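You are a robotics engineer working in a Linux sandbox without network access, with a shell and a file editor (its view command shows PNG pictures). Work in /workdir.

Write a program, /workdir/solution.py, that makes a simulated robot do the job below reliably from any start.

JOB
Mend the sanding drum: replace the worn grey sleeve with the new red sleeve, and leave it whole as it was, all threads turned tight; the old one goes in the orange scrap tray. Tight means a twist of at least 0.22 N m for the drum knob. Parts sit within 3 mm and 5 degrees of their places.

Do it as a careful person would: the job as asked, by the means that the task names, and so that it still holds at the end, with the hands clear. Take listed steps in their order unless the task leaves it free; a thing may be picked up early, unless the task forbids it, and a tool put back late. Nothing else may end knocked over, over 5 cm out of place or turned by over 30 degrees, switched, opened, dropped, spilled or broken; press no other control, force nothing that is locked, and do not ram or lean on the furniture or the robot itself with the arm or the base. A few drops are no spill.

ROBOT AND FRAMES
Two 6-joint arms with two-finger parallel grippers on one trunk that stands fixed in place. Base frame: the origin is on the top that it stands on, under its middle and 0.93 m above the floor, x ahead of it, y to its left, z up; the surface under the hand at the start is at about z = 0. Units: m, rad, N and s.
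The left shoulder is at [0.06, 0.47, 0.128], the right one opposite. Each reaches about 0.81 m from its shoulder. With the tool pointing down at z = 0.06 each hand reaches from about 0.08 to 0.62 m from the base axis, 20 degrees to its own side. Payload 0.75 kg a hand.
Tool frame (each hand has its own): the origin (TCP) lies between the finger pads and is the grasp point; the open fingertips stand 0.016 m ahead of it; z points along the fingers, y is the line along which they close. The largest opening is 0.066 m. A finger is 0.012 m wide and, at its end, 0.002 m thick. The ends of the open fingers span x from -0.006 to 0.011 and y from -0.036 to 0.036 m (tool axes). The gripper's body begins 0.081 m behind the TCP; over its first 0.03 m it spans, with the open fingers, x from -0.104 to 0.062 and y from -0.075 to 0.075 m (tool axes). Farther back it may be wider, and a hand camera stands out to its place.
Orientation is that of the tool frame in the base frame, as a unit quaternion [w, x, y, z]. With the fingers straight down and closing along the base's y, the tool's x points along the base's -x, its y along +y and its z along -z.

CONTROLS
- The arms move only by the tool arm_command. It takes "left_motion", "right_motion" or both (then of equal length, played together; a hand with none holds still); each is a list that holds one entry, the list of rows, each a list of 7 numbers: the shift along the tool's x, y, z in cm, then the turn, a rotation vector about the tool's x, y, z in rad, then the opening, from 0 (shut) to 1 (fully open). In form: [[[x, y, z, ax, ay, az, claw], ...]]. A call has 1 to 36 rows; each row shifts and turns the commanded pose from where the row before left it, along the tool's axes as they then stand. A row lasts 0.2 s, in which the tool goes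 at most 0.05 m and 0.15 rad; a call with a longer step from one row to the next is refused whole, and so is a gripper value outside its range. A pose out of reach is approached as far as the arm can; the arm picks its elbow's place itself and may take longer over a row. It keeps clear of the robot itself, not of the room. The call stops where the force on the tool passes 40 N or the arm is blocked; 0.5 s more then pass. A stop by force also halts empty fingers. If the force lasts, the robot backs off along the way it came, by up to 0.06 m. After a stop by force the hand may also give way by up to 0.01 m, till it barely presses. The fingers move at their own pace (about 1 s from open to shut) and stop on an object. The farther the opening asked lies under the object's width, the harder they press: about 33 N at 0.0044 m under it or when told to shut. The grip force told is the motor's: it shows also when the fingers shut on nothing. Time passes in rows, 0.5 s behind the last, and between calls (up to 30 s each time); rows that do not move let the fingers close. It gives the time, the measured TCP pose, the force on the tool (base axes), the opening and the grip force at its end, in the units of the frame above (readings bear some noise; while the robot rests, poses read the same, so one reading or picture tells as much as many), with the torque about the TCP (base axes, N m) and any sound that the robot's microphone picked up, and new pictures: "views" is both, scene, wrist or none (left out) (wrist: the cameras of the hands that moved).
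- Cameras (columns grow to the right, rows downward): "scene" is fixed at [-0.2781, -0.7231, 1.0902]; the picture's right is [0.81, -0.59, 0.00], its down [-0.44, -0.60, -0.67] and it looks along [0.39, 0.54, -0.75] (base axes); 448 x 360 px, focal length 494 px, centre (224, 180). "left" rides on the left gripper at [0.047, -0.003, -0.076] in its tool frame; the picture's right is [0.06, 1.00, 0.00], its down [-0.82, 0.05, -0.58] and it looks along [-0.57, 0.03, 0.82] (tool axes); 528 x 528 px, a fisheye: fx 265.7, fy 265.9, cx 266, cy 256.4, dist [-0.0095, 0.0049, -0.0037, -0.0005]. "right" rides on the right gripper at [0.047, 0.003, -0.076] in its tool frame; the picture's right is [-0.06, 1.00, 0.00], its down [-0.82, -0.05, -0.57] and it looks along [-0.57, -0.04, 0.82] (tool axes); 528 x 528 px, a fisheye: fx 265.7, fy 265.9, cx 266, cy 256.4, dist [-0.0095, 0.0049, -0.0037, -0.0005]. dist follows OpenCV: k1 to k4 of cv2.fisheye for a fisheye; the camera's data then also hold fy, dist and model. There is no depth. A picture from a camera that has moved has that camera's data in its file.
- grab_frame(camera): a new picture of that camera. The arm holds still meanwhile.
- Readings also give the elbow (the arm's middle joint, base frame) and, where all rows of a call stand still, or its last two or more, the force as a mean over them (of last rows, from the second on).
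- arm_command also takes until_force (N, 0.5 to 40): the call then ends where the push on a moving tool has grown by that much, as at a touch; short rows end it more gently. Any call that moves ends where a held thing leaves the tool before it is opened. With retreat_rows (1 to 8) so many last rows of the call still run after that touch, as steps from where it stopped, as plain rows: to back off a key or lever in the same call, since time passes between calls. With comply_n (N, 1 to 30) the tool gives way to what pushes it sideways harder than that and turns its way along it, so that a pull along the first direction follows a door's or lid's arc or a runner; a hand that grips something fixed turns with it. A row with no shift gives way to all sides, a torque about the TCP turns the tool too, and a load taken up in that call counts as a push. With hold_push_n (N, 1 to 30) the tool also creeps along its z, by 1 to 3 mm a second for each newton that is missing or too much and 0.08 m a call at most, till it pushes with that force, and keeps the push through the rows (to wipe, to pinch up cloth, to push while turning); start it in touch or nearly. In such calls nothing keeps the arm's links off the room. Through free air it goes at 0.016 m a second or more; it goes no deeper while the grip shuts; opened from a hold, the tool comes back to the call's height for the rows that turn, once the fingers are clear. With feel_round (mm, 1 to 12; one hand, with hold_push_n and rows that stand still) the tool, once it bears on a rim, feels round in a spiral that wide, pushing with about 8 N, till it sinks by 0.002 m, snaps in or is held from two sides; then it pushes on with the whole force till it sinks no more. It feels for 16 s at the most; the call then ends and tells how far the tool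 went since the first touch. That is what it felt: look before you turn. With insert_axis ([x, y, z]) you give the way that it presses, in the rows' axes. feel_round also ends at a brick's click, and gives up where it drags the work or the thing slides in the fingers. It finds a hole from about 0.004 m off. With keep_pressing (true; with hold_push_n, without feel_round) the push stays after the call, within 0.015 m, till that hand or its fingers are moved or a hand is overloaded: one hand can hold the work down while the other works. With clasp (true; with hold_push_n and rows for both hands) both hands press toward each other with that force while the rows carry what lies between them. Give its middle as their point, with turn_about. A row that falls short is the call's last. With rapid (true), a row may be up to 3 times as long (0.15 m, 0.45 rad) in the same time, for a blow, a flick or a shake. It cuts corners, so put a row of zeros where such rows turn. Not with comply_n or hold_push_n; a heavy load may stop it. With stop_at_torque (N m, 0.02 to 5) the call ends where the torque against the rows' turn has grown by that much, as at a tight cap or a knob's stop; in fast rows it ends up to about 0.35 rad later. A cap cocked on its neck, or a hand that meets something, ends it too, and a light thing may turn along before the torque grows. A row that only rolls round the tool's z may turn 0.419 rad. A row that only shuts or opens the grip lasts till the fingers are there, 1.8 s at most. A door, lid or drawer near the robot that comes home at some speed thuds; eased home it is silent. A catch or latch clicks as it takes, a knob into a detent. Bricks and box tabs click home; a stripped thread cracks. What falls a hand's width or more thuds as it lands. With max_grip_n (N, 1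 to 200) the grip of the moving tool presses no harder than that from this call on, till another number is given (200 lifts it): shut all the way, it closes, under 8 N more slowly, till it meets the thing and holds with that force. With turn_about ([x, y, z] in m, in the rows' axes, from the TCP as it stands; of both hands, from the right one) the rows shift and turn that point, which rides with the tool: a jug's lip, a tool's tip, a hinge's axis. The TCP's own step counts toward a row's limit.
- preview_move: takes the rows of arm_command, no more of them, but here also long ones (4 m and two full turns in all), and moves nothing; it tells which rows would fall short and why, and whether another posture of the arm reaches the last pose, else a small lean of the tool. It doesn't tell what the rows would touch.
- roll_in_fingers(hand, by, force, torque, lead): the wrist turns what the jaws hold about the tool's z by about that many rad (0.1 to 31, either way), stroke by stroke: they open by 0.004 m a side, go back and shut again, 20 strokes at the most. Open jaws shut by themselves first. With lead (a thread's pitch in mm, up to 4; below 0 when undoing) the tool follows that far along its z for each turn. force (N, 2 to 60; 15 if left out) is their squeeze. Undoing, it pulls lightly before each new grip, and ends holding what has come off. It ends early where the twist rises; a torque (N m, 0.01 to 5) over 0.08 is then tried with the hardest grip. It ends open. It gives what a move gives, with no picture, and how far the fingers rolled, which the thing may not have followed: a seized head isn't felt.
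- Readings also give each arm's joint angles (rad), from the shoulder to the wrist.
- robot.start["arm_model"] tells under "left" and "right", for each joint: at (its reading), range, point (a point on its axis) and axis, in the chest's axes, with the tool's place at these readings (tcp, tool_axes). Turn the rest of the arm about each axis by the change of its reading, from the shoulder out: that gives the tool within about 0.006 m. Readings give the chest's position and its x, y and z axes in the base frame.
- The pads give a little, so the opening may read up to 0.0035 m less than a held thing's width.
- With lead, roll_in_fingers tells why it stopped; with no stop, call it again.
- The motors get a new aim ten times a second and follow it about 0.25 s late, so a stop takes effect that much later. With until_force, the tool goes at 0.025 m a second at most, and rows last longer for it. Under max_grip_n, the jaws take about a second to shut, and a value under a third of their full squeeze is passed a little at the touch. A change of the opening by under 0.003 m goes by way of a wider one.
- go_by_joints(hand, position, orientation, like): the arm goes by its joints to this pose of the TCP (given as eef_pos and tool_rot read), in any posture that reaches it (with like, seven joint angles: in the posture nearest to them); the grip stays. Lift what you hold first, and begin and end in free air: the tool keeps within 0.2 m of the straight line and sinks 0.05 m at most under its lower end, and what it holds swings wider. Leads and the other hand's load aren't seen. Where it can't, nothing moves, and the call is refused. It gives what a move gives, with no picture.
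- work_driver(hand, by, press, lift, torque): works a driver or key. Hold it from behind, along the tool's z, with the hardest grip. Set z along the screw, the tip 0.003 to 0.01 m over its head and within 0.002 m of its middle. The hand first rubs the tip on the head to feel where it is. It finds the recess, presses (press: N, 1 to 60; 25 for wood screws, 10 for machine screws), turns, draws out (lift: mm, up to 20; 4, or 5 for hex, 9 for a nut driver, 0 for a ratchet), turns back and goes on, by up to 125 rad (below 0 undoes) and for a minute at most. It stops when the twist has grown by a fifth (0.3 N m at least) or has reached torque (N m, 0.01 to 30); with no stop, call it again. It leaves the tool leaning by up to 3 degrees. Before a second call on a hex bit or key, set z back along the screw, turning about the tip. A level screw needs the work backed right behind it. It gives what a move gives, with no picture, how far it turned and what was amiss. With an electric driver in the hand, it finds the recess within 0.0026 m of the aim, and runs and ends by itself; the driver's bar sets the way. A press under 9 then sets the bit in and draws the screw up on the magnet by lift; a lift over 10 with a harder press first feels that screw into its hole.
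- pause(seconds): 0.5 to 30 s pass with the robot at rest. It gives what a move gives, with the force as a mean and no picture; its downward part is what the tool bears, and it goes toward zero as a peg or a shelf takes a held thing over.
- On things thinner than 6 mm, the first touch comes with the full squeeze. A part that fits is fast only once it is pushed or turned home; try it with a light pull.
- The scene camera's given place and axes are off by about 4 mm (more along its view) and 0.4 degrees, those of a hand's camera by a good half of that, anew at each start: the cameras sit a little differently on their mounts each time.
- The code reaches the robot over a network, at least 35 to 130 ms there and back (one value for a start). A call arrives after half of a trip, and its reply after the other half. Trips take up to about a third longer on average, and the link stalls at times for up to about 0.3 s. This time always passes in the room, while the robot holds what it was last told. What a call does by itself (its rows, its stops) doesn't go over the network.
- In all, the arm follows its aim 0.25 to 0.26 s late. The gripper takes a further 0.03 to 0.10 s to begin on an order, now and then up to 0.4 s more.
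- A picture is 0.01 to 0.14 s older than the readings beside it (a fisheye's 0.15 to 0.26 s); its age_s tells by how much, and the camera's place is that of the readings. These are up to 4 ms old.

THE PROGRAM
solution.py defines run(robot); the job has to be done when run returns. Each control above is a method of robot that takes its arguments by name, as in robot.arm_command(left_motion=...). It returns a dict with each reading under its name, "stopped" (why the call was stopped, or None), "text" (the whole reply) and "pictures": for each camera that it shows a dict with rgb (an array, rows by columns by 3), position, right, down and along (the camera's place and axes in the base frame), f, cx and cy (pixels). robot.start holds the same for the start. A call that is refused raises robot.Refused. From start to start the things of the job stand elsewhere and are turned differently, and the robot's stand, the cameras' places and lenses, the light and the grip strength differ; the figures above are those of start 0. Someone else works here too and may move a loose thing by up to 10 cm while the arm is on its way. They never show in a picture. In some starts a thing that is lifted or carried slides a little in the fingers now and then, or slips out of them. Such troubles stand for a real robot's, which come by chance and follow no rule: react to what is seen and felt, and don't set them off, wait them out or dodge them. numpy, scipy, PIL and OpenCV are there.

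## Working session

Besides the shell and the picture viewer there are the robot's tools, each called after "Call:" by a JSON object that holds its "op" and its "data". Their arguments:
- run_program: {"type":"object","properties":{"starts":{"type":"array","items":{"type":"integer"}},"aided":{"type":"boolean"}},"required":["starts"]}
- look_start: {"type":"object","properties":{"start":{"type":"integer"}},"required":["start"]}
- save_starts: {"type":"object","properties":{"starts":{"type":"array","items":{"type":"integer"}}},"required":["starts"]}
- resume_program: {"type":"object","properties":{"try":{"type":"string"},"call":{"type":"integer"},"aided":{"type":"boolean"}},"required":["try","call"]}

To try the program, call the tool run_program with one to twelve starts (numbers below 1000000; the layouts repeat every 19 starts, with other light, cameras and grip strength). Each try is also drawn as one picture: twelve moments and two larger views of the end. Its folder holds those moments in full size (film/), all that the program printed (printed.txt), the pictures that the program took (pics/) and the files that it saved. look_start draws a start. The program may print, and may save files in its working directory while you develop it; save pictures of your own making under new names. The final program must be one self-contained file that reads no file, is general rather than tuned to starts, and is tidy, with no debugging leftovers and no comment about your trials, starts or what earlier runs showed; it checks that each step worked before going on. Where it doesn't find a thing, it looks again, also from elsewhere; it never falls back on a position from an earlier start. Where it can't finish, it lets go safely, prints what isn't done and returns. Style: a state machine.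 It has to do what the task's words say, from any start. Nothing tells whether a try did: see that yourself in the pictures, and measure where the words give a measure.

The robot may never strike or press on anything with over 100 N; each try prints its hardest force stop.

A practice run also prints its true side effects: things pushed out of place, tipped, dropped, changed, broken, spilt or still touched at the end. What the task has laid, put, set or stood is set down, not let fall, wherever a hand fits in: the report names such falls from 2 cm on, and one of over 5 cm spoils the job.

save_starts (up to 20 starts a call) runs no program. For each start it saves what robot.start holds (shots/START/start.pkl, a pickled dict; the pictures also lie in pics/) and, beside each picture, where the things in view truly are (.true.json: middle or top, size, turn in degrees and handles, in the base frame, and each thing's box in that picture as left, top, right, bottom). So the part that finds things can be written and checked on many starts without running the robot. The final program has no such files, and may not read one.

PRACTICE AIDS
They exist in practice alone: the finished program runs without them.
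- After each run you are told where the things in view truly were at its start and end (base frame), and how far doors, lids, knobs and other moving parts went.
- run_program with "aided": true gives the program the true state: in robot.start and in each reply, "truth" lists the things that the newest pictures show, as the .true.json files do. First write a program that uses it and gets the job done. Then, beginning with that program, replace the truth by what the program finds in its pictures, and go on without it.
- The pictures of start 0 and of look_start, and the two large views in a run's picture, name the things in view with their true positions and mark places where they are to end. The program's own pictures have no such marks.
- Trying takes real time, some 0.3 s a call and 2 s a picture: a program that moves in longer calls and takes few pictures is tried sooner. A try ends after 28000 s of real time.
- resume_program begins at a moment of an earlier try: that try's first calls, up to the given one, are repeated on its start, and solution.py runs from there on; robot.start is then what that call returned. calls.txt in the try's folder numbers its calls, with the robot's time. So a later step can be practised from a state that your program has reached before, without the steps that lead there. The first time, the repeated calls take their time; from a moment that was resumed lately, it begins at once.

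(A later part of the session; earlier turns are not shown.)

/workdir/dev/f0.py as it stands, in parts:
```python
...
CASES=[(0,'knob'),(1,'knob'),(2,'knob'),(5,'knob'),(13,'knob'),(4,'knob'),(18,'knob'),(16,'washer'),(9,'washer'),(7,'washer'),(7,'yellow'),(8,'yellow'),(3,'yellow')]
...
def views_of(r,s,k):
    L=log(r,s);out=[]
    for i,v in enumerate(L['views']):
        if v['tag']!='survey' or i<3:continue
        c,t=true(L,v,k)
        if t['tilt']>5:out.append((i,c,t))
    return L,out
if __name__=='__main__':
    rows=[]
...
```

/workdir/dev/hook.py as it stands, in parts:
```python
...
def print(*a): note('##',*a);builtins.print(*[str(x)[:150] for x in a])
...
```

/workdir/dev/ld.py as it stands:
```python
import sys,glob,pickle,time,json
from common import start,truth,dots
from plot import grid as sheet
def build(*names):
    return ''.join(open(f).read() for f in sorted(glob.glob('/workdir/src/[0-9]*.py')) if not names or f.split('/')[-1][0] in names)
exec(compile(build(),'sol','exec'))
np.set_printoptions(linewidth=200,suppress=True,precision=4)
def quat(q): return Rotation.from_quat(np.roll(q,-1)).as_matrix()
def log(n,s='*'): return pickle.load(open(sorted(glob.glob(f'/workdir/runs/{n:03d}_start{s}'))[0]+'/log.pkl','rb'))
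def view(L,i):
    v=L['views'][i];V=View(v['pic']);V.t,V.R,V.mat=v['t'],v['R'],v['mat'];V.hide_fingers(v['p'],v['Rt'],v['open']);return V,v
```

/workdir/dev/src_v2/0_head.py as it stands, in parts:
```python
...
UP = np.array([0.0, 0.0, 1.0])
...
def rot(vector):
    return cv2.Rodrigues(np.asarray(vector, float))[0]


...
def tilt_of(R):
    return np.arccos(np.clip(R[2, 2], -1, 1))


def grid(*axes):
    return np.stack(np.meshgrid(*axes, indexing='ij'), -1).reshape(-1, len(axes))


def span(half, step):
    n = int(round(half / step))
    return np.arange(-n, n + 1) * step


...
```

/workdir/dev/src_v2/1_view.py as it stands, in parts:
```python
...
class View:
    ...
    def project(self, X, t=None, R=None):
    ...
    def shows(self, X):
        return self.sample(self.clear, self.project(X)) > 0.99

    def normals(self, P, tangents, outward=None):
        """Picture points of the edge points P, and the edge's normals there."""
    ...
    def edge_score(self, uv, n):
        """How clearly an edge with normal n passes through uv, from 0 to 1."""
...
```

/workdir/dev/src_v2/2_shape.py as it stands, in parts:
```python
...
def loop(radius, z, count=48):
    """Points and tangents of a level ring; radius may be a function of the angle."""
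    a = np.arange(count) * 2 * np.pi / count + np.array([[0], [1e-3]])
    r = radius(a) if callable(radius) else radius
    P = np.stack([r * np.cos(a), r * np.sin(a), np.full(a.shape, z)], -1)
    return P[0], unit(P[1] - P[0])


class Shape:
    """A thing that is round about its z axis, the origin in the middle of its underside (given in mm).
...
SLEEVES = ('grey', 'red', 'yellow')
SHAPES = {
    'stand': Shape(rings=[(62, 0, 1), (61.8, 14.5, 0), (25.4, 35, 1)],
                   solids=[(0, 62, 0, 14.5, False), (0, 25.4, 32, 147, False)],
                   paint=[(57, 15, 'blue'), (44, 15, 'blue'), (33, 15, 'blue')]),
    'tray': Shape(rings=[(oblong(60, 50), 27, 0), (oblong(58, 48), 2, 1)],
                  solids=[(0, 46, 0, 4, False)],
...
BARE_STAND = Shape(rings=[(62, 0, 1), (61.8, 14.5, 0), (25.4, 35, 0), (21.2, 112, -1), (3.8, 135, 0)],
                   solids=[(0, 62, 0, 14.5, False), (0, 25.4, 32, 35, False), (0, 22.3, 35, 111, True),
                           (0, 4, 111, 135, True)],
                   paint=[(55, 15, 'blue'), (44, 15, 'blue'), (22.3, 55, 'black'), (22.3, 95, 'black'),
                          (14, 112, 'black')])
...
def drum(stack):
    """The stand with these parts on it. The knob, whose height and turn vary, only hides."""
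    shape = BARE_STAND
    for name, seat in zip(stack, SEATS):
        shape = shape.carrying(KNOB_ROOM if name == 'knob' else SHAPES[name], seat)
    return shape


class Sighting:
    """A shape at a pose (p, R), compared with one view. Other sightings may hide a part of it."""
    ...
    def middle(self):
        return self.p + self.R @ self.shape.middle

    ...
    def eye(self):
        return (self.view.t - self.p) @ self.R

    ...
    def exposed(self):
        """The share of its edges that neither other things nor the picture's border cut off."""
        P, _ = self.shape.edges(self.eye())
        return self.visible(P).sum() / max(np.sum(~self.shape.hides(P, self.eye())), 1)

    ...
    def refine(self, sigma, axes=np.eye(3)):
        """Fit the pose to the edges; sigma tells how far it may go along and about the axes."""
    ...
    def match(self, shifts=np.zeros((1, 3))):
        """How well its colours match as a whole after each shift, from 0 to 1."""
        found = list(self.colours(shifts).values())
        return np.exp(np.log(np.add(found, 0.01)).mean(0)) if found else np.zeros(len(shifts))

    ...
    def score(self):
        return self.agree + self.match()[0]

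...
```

```bash
cd /workdir/dev; cat > f1.py <<'E'
from f0 import *
FALLEN = {
    **{c: Shape([(r, z, 0) for r in (25.7, 23.8) for z in (0, 38)], SHAPES[c].solids, SHAPES[c].paint) for c in SLEEVES},
    'washer': Shape(SHAPES['washer'].rings + [(4.4, 0, 1)], [(4.4, 25.5, 0, 2.4, False), (4.4, 12.5, 2.4, 12, True)],
                    SHAPES['washer'].paint + [(21, 0, 'steel'), (10, 0, 'steel')]),
    'knob': Shape(SHAPES['knob'].rings + [(11, 0, 0), (4, 0, 0)], [(4, 11, 0, 12, True), (4, 16.7, 12, 23, False)],
                  SHAPES['knob'].paint + [(11, 5, 'black'), (8, 0, 'black'), (14, 12, 'black')], np.pi / 3)}
def edges(self, eye):
        parts = []
        for r, z, side in self.rings:
            P, T = loop(r, z, 72 if callable(r) else int(np.clip(2.5 * r, 24, 72)))
            keep = side * (eye[2] - self.middle[2]) * (np.cross(T, UP) * (eye * 1000 - P)).sum(1) >= 0
            parts.append((P[keep], T[keep]))
        bearing, distance = np.arctan2(eye[1], eye[0]), np.hypot(*eye[:2]) * 1000
        for _, r, lo, hi, side in self.solids:
            if side and distance > 1.3 * r:
                z = np.linspace(lo, hi, int((hi - lo) / 5) + 2)[1:-1, None]
                for a in bearing + np.array([1, -1]) * np.arccos(r / distance):
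                    parts.append((z * UP + [r * np.cos(a), r * np.sin(a), 0], np.tile(UP, (len(z), 1))))
        P, T = (np.concatenate(x) for x in zip(*parts))
        return P / 1000, T
for s in FALLEN.values(): s.edges=edges.__get__(s)
def attitudes(shape,most):
    out=[]
    for tilt in np.radians(np.arange(0,most+1,18)):
        for a in np.linspace(0,2*np.pi,int(20*np.sin(tilt))+1,endpoint=False):
            for spin in ((0,.26,.52,.78) if shape.period and np.sin(tilt)<.1 else (0,)):
                out.append(rot(UP*a)@rot([0,tilt,0])@rot(UP*spin))
    return out
def rest(shape,R):
    return max(r*np.hypot(*R[2,:2])-(z-shape.height*500)*R[2,2] for _,r,lo,hi,_ in shape.solids for z in(lo,hi))/1000
def fit_at(V,name,m,support,behind):
    shape=FALLEN[name];fits=[]
    ray=(m-V.t)/(m-V.t)[2]
    step=.007*np.linalg.norm(m-V.t);shifts=grid(span(.012,step),span(.012,step),[0.])
    ranked=[]
    for R in attitudes(shape,90 if name in SLEEVES else 180):
        c=m+ray*(support+rest(shape,R)-m[2])
        S=Sighting(V,shape,c-R@shape.middle,R,behind)
        P,T=S.edges()
        if len(P)<20:continue
        P,T=(x[::len(P)//100+1]@R.T for x in(P,T))
        _,n=V.normals(P+S.p,T)
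        sc=V.edge_score(V.project(P+(S.p+shifts)[:,None]),n).mean(1)+S.match(shifts)
        ranked.append((sc.max(),S.p+shifts[sc.argmax()],R))
    ranked.sort(key=lambda r:-r[0])
    sig=[.004,.004,.003,.15,.15,.15]
    return sorted([Sighting(V,shape,p,R,behind).refine(sig).refine(sig) for _,p,R in ranked[:6]],key=lambda f:-f.score())
def crop(V,fs,c,w=45,k=200):
    x,y=V.project(c);im=cv2.getRectSubPix(V.rgb[...,::-1].astype(np.uint8),(2*w,2*w),(float(x),float(y)));im=cv2.resize(im,(k,k),interpolation=cv2.INTER_CUBIC)
    for f,col in zip(fs,[(0,255,0),(0,0,255)]):
        P,_=f.edges()
        for u in (V.project(P@f.R.T+f.p)-[x,y])*k/(2*w)+k/2-.5: cv2.circle(im,tuple(u.round().astype(int).tolist()),0,col,-1)
    return im
if __name__=='__main__':
    rows=[]
    for s,k in CASES:
        L,vs=views_of(21,s,k);n=0
        for i,c,t in vs[:10]:
            V,v=view(L,i)
            if not V.shows(c[None])[0] or n>=4:continue
            n+=1
            st=v['things'].get('stand');behind=[Sighting(V,BARE_STAND,st[0])] if st else []
            sup=.011 if c[2]<.03 or t['tilt']==90 else .026 if c[2]<.06 else .1 if k in SLEEVES else .122
            if s==4:sup=0
            t0=time.time();fs=fit_at(V,k,c+[.004,-.003,0],sup,behind);f=fs[0]
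            o=[g for g in fs if abs(g.R[:,2]@f.R[:,2])<.85 or (k not in SLEEVES and g.R[:,2]@f.R[:,2]<0)]
            print(s,k,i,'T',t['tilt'],f'fit {np.degrees(tilt_of(f.R)):.0f} az {np.degrees(np.arctan2(f.R[1,2],f.R[0,2])):.0f} agree {f.agree:.2f} m {f.match()[0]:.2f} x{f.exposed():.2f}',((f.middle-c)*1000).round(1),'next',o and (round(np.degrees(tilt_of(o[0].R))),round(float(o[0].score()),2)),f'{time.time()-t0:.1f}s')
            rows.append(crop(V,[f],c,40 if c[2]<.1 else 70))
        rows+=[np.zeros((200,200,3),np.uint8)]*(4-n)
    cv2.imwrite('z.png',sheet(rows+[rows[0]*0]*4,8))
E
python f1.py
```

```text
0 knob 19 T 180 fit 179 az -161 agree 0.91 m 0.91 x1.00 [ 0.6 -0.1 -1.8] next (105, 1.51) 1.8s
0 knob 20 T 180 fit 178 az 54 agree 0.93 m 0.80 x1.00 [ 0.7  5.3 -3.8] next (128, 1.45) 1.6s
0 knob 21 T 180 fit 178 az 73 agree 0.92 m 0.77 x1.00 [-0.5  4.6 -3.2] next (57, 1.47) 1.8s
0 knob 22 T 180 fit 180 az 93 agree 0.87 m 0.70 x1.00 [-0.8 -0.8 -2.2] next (91, 1.51) 1.8s
1 knob 23 T 180 fit 179 az 31 agree 0.92 m 0.88 x1.00 [ 1.4  0.4 -0.8] next (105, 1.51) 1.9s
1 knob 24 T 180 fit 178 az -7 agree 0.91 m 0.84 x1.00 [ 1.6 -4.8 -3.7] next (96, 1.52) 1.8s
1 knob 25 T 180 fit 179 az -76 agree 0.90 m 0.77 x1.00 [ 0.7 -2.8 -1.9] next [] 1.8s
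1 knob 26 T 180 fit 180 az 144 agree 0.89 m 0.72 x1.00 [ 1.2 -0.   2.4] next (86, 1.56) 1.9s
2 knob 25 T 180 fit 179 az -129 agree 0.90 m 0.88 x0.96 [-0.2  0.3 -0.9] next (80, 0.71) 1.7s
2 knob 26 T 180 fit 178 az -15 agree 0.94 m 0.90 x0.93 [ 0.1 -3.9 -2.6] next (64, 1.46) 1.6s
2 knob 27 T 180 fit 20 az -32 agree 0.83 m 0.33 x0.20 [11.4 -4.5  1.8] next (33, 0.9) 1.3s
2 knob 28 T 180 fit 180 az -155 agree 0.87 m 0.69 x0.98 [-0.5  0.4 -0.4] next (88, 1.46) 1.7s
5 knob 19 T 180 fit 179 az 37 agree 0.87 m 0.94 x1.00 [ 3.1  1.1 -2.9] next (71, 1.54) 1.9s
5 knob 20 T 180 fit 179 az -49 agree 0.81 m 0.70 x0.95 [ 3.3 -5.6 -4.5] next (45, 1.44) 1.6s
5 knob 21 T 180 fit 179 az -69 agree 0.95 m 0.81 x1.00 [ 2.7 -6.5 -4.4] next (47, 1.45) 1.8s
5 knob 22 T 180 fit 179 az 148 agree 0.90 m 0.85 x1.00 [ 0.9  0.6 -1.3] next (133, 1.45) 2.0s
13 knob 25 T 180 fit 179 az -166 agree 0.97 m 0.89 x1.00 [ 1.  -0.4 -0.3] next (104, 1.63) 1.9s
13 knob 26 T 180 fit 178 az -14 agree 0.85 m 0.82 x1.00 [ 1.7 -6.3 -4.7] next [] 1.9s
13 knob 28 T 180 fit 179 az 165 agree 0.91 m 0.77 x1.00 [ 0.6 -0.1  1.8] next (89, 1.36) 2.1s
13 knob 29 T 180 fit 178 az -16 agree 0.89 m 0.92 x1.00 [ 1.1 -0.1  0.1] next (72, 1.62) 1.8s
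4 knob 23 T 90 fit 68 az -112 agree 0.70 m 0.66 x0.81 [ -4.3 -12.4  -0.5] next (121, 1.32) 1.8s
4 knob 24 T 90 fit 159 az 49 agree 0.69 m 0.59 x0.80 [-2.5 -0.4 -4.8] next (117, 1.23) 1.9s
18 knob 19 T 56 fit 100 az 101 agree 0.68 m 0.85 x1.00 [3.2 7.6 5.3] next (134, 1.51) 2.1s
18 knob 20 T 56 fit 49 az 115 agree 0.78 m 0.03 x0.70 [-5.   6.4 -0.2] next (66, 0.77) 1.3s
18 knob 23 T 56 fit 86 az 49 agree 0.72 m 0.73 x1.00 [7.5 5.5 2. ] next (151, 1.38) 1.9s
18 knob 24 T 56 fit 105 az -22 agree 0.73 m 0.58 x0.87 [ 1.9 -7.7  7.9] next (125, 1.28) 1.6s
16 washer 23 T 162 fit 160 az -124 agree 1.00 m 0.78 x0.92 [-0.3 -0.1  1.2] next (131, 1.71) 1.5s
16 washer 24 T 162 fit 155 az 140 agree 0.94 m 0.12 x0.36 [4.6 2.3 0.5] next (36, 0.88) 0.8s
16 washer 25 T 162 fit 166 az -91 agree 0.87 m 0.36 x0.77 [ 1.5  2.2 -0. ] next (18, 1.02) 1.4s
16 washer 26 T 162 fit 157 az -64 agree 0.90 m 0.78 x0.97 [ 1.1 -0.2 -0.9] next [] 1.6s
9 washer 23 T 8 fit 7 az 118 agree 0.91 m 0.71 x0.82 [0.6 0.9 0.6] next (104, 1.46) 1.5s
9 washer 24 T 8 fit 9 az 113 agree 0.95 m 0.90 x0.89 [ 0.7 -3.6 -5.1] next (176, 1.71) 1.6s
9 washer 25 T 8 fit 9 az 95 agree 1.00 m 0.92 x0.76 [-0.7 -4.4 -7.3] next (171, 1.69) 1.4s
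9 washer 26 T 8 fit 54 az -64 agree 0.00 m 0.00 x0.07 [ 9.1 -9.8 14.2] next [] 0.5s
7 washer 23 T 57 fit 56 az 82 agree 0.86 m 0.59 x0.95 [-0.4 -0.9  1.4] next (153, 1.38) 1.8s
7 washer 26 T 180 fit 173 az -17 agree 1.00 m 0.83 x1.00 [ 1.  -0.   2.9] next [] 1.6s
7 washer 30 T 180 fit 169 az 20 agree 1.00 m 0.83 x1.00 [1.3 0.2 2.8] next [] 1.6s
7 washer 31 T 180 fit 178 az 171 agree 0.99 m 0.81 x1.00 [0.3 1.7 1.5] next (97, 1.64) 1.6s
7 yellow 30 T 90 fit 87 az -121 agree 0.96 m 0.64 x1.00 [-2.   0.   7.3] next [] 1.1s
7 yellow 31 T 90 fit 90 az -119 agree 0.91 m 0.72 x1.00 [ 0.8  2.  -0.5] next [] 1.0s
7 yellow 32 T 90 fit 90 az -120 agree 0.91 m 0.68 x1.00 [ 0.4  1.7 -1.3] next (54, 1.2) 1.2s
7 yellow 33 T 90 fit 71 az -143 agree 0.64 m 0.68 x1.00 [ -8.4 -16.1 -13.1] next [] 1.1s
8 yellow 31 T 35 fit 35 az 86 agree 0.74 m 0.83 x0.90 [-0.5  0.   2.5] next (53, 1.25) 1.1s
8 yellow 32 T 35 fit 36 az 79 agree 0.66 m 0.72 x0.85 [ 0.8 -3.  -2. ] next [] 1.1s
8 yellow 33 T 35 fit 43 az 77 agree 0.69 m 0.68 x0.49 [-1.1 -1.2  1.8] next (75, 1.04) 1.1s
8 yellow 35 T 35 fit 35 az 86 agree 0.74 m 0.83 x0.85 [-0.4  0.2  2. ] next (71, 1.33) 1.2s
3 yellow 94 T 35 fit 38 az 137 agree 0.91 m 0.67 x1.00 [-0.8  0.6  0.7] next (5, 1.32) 1.4s
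3 yellow 95 T 35 fit 38 az 129 agree 0.67 m 0.69 x0.88 [-1.9 -4.   0.3] next [] 1.3s
3 yellow 97 T 35 fit 37 az 136 agree 1.00 m 0.81 x0.53 [0.5 0.7 2.1] next (93, 1.39) 1.2s
3 yellow 98 T 35 fit 35 az 136 agree 0.92 m 0.66 x0.77 [-0.5  0.8 -0. ] next [] 1.3s
```

View /workdir/dev/z.png

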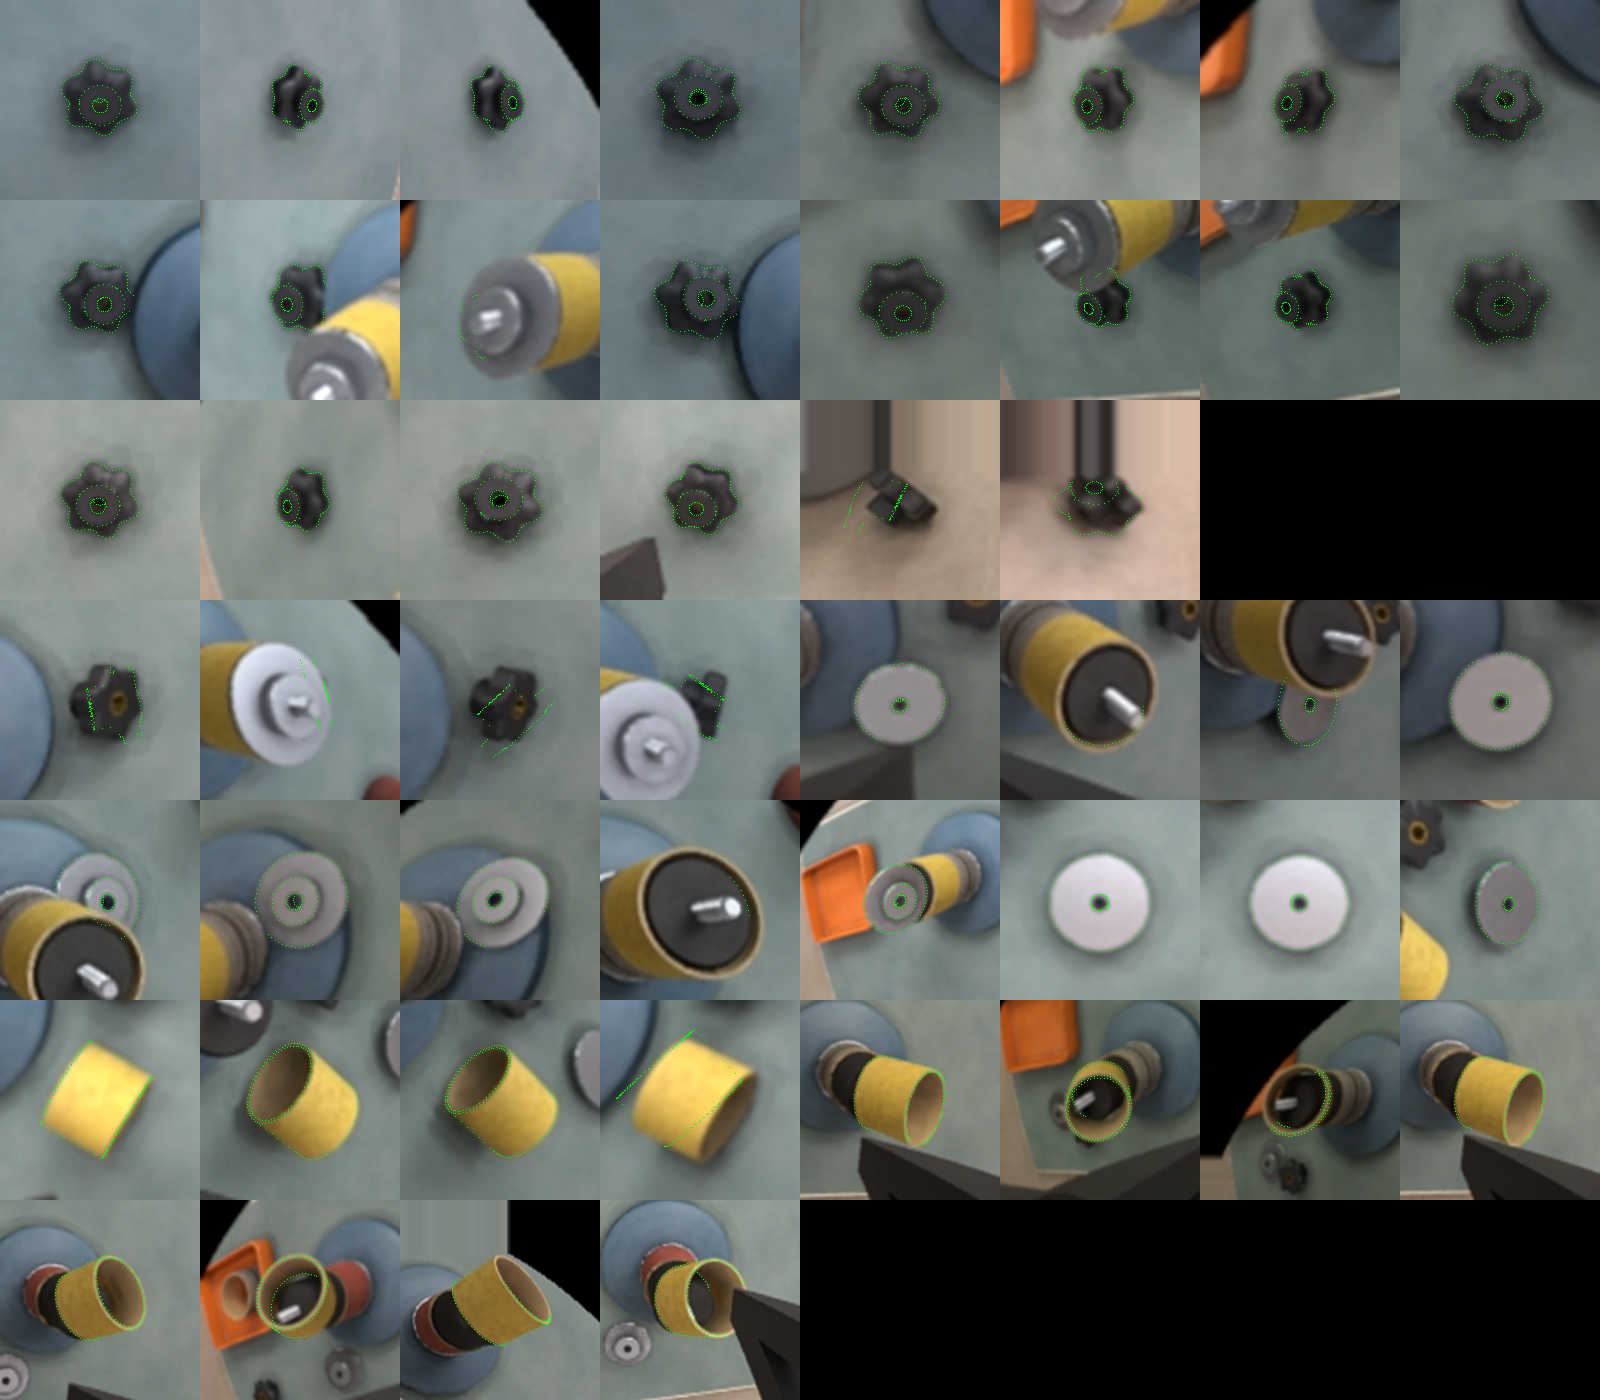

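```bash
cd /workdir/dev; cat > f2.py <<'E'
from f1 import *
rows=[]
for s in(18,4):
  L,vs=views_of(21,s,'knob');n=0
  for i,c,t in vs[:22]:
    V,v=view(L,i)
    if not V.shows(c[None])[0]:continue
    st=v['things'].get('stand');behind=[Sighting(V,drum(['grey','yellow','washer']),st[0])] if st else []
    shape=FALLEN['knob'];fs=[]
    for az in np.radians(np.arange(0,360,15)):
      for spin in(0,.26,.52,.78):
        R=rot(UP*az)@rot([0,np.radians(t['tilt']),0])@rot(UP*spin)
        f=Sighting(V,shape,c-R@shape.middle,R,behind).refine([.003,.003,.003,.05,.05,.05]).refine([.003,.003,.003,.05,.05,.05]);f.k=(round(np.degrees(az)),spin);fs.append(f)
    f=max(fs,key=Sighting.score)
    if f.exposed()<.7:continue
    print(s,i,f.k,round(np.degrees(tilt_of(f.R))),f'{f.agree:.2f} {f.match()[0]:.2f}',(f.middle-c).round(4),t)
    rows+= [crop(V,[],c,30,300),crop(V,[f],c,30,300)];n+=1
    if n>=4:break
cv2.imwrite('z.png',sheet(rows,4))
E
python f2.py
```

```text
18 19 (75, 0.26) 51 0.85 0.50 [ 0.0005 -0.0007 -0.0078] {'name': 'drum knob', 'centre': [0.162, 0.066, 0.027], 'size': [0.041, 0.036, 0.023], 'yaw': 172.0, 'tilt': 56, 'foot_top_z': [0.005, 0.048]}
18 23 (90, 0.52) 54 0.85 0.46 [ 0.0017  0.0006 -0.0055] {'name': 'drum knob', 'centre': [0.162, 0.066, 0.027], 'size': [0.041, 0.036, 0.023], 'yaw': 172.0, 'tilt': 56, 'foot_top_z': [0.005, 0.048]}
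18 24 (75, 0.26) 56 0.88 0.08 [0.0015 0.0012 0.0001] {'name': 'drum knob', 'centre': [0.162, 0.066, 0.027], 'size': [0.041, 0.036, 0.023], 'yaw': 172.0, 'tilt': 56, 'foot_top_z': [0.005, 0.048]}
18 26 (75, 0.52) 58 0.92 0.53 [ 0.0011 -0.0006 -0.0012] {'name': 'drum knob', 'centre': [0.162, 0.066, 0.027], 'size': [0.041, 0.036, 0.023], 'yaw': 172.0, 'tilt': 56, 'foot_top_z': [0.005, 0.048]}
4 23 (300, 0.52) 92 0.91 0.40 [ 0.0027 -0.0003  0.005 ] {'name': 'drum knob', 'centre': [0.07, 0.05, 0.018], 'size': [0.041, 0.036, 0.023], 'yaw': 44.0, 'tilt': 90, 'foot_top_z': [-0.009, 0.044]}
4 24 (210, 0.26) 82 0.69 0.59 [-0.0028  0.0018  0.0009] {'name': 'drum knob', 'centre': [0.07, 0.05, 0.018], 'size': [0.041, 0.036, 0.023], 'yaw': 44.0, 'tilt': 90, 'foot_top_z': [-0.009, 0.044]}
4 33 (210, 0.78) 82 0.70 0.54 [-0.003   0.0037  0.    ] {'name': 'drum knob', 'centre': [0.07, 0.05, 0.018], 'size': [0.041, 0.036, 0.023], 'yaw': 44.0, 'tilt': 90, 'foot_top_z': [-0.009, 0.044]}
4 34 (150, 0.26) 94 0.95 0.41 [ 0.0015 -0.0015  0.0041] {'name': 'drum knob', 'centre': [0.07, 0.05, 0.018], 'size': [0.041, 0.036, 0.023], 'yaw': 44.0, 'tilt': 90, 'foot_top_z': [-0.009, 0.044]}
```

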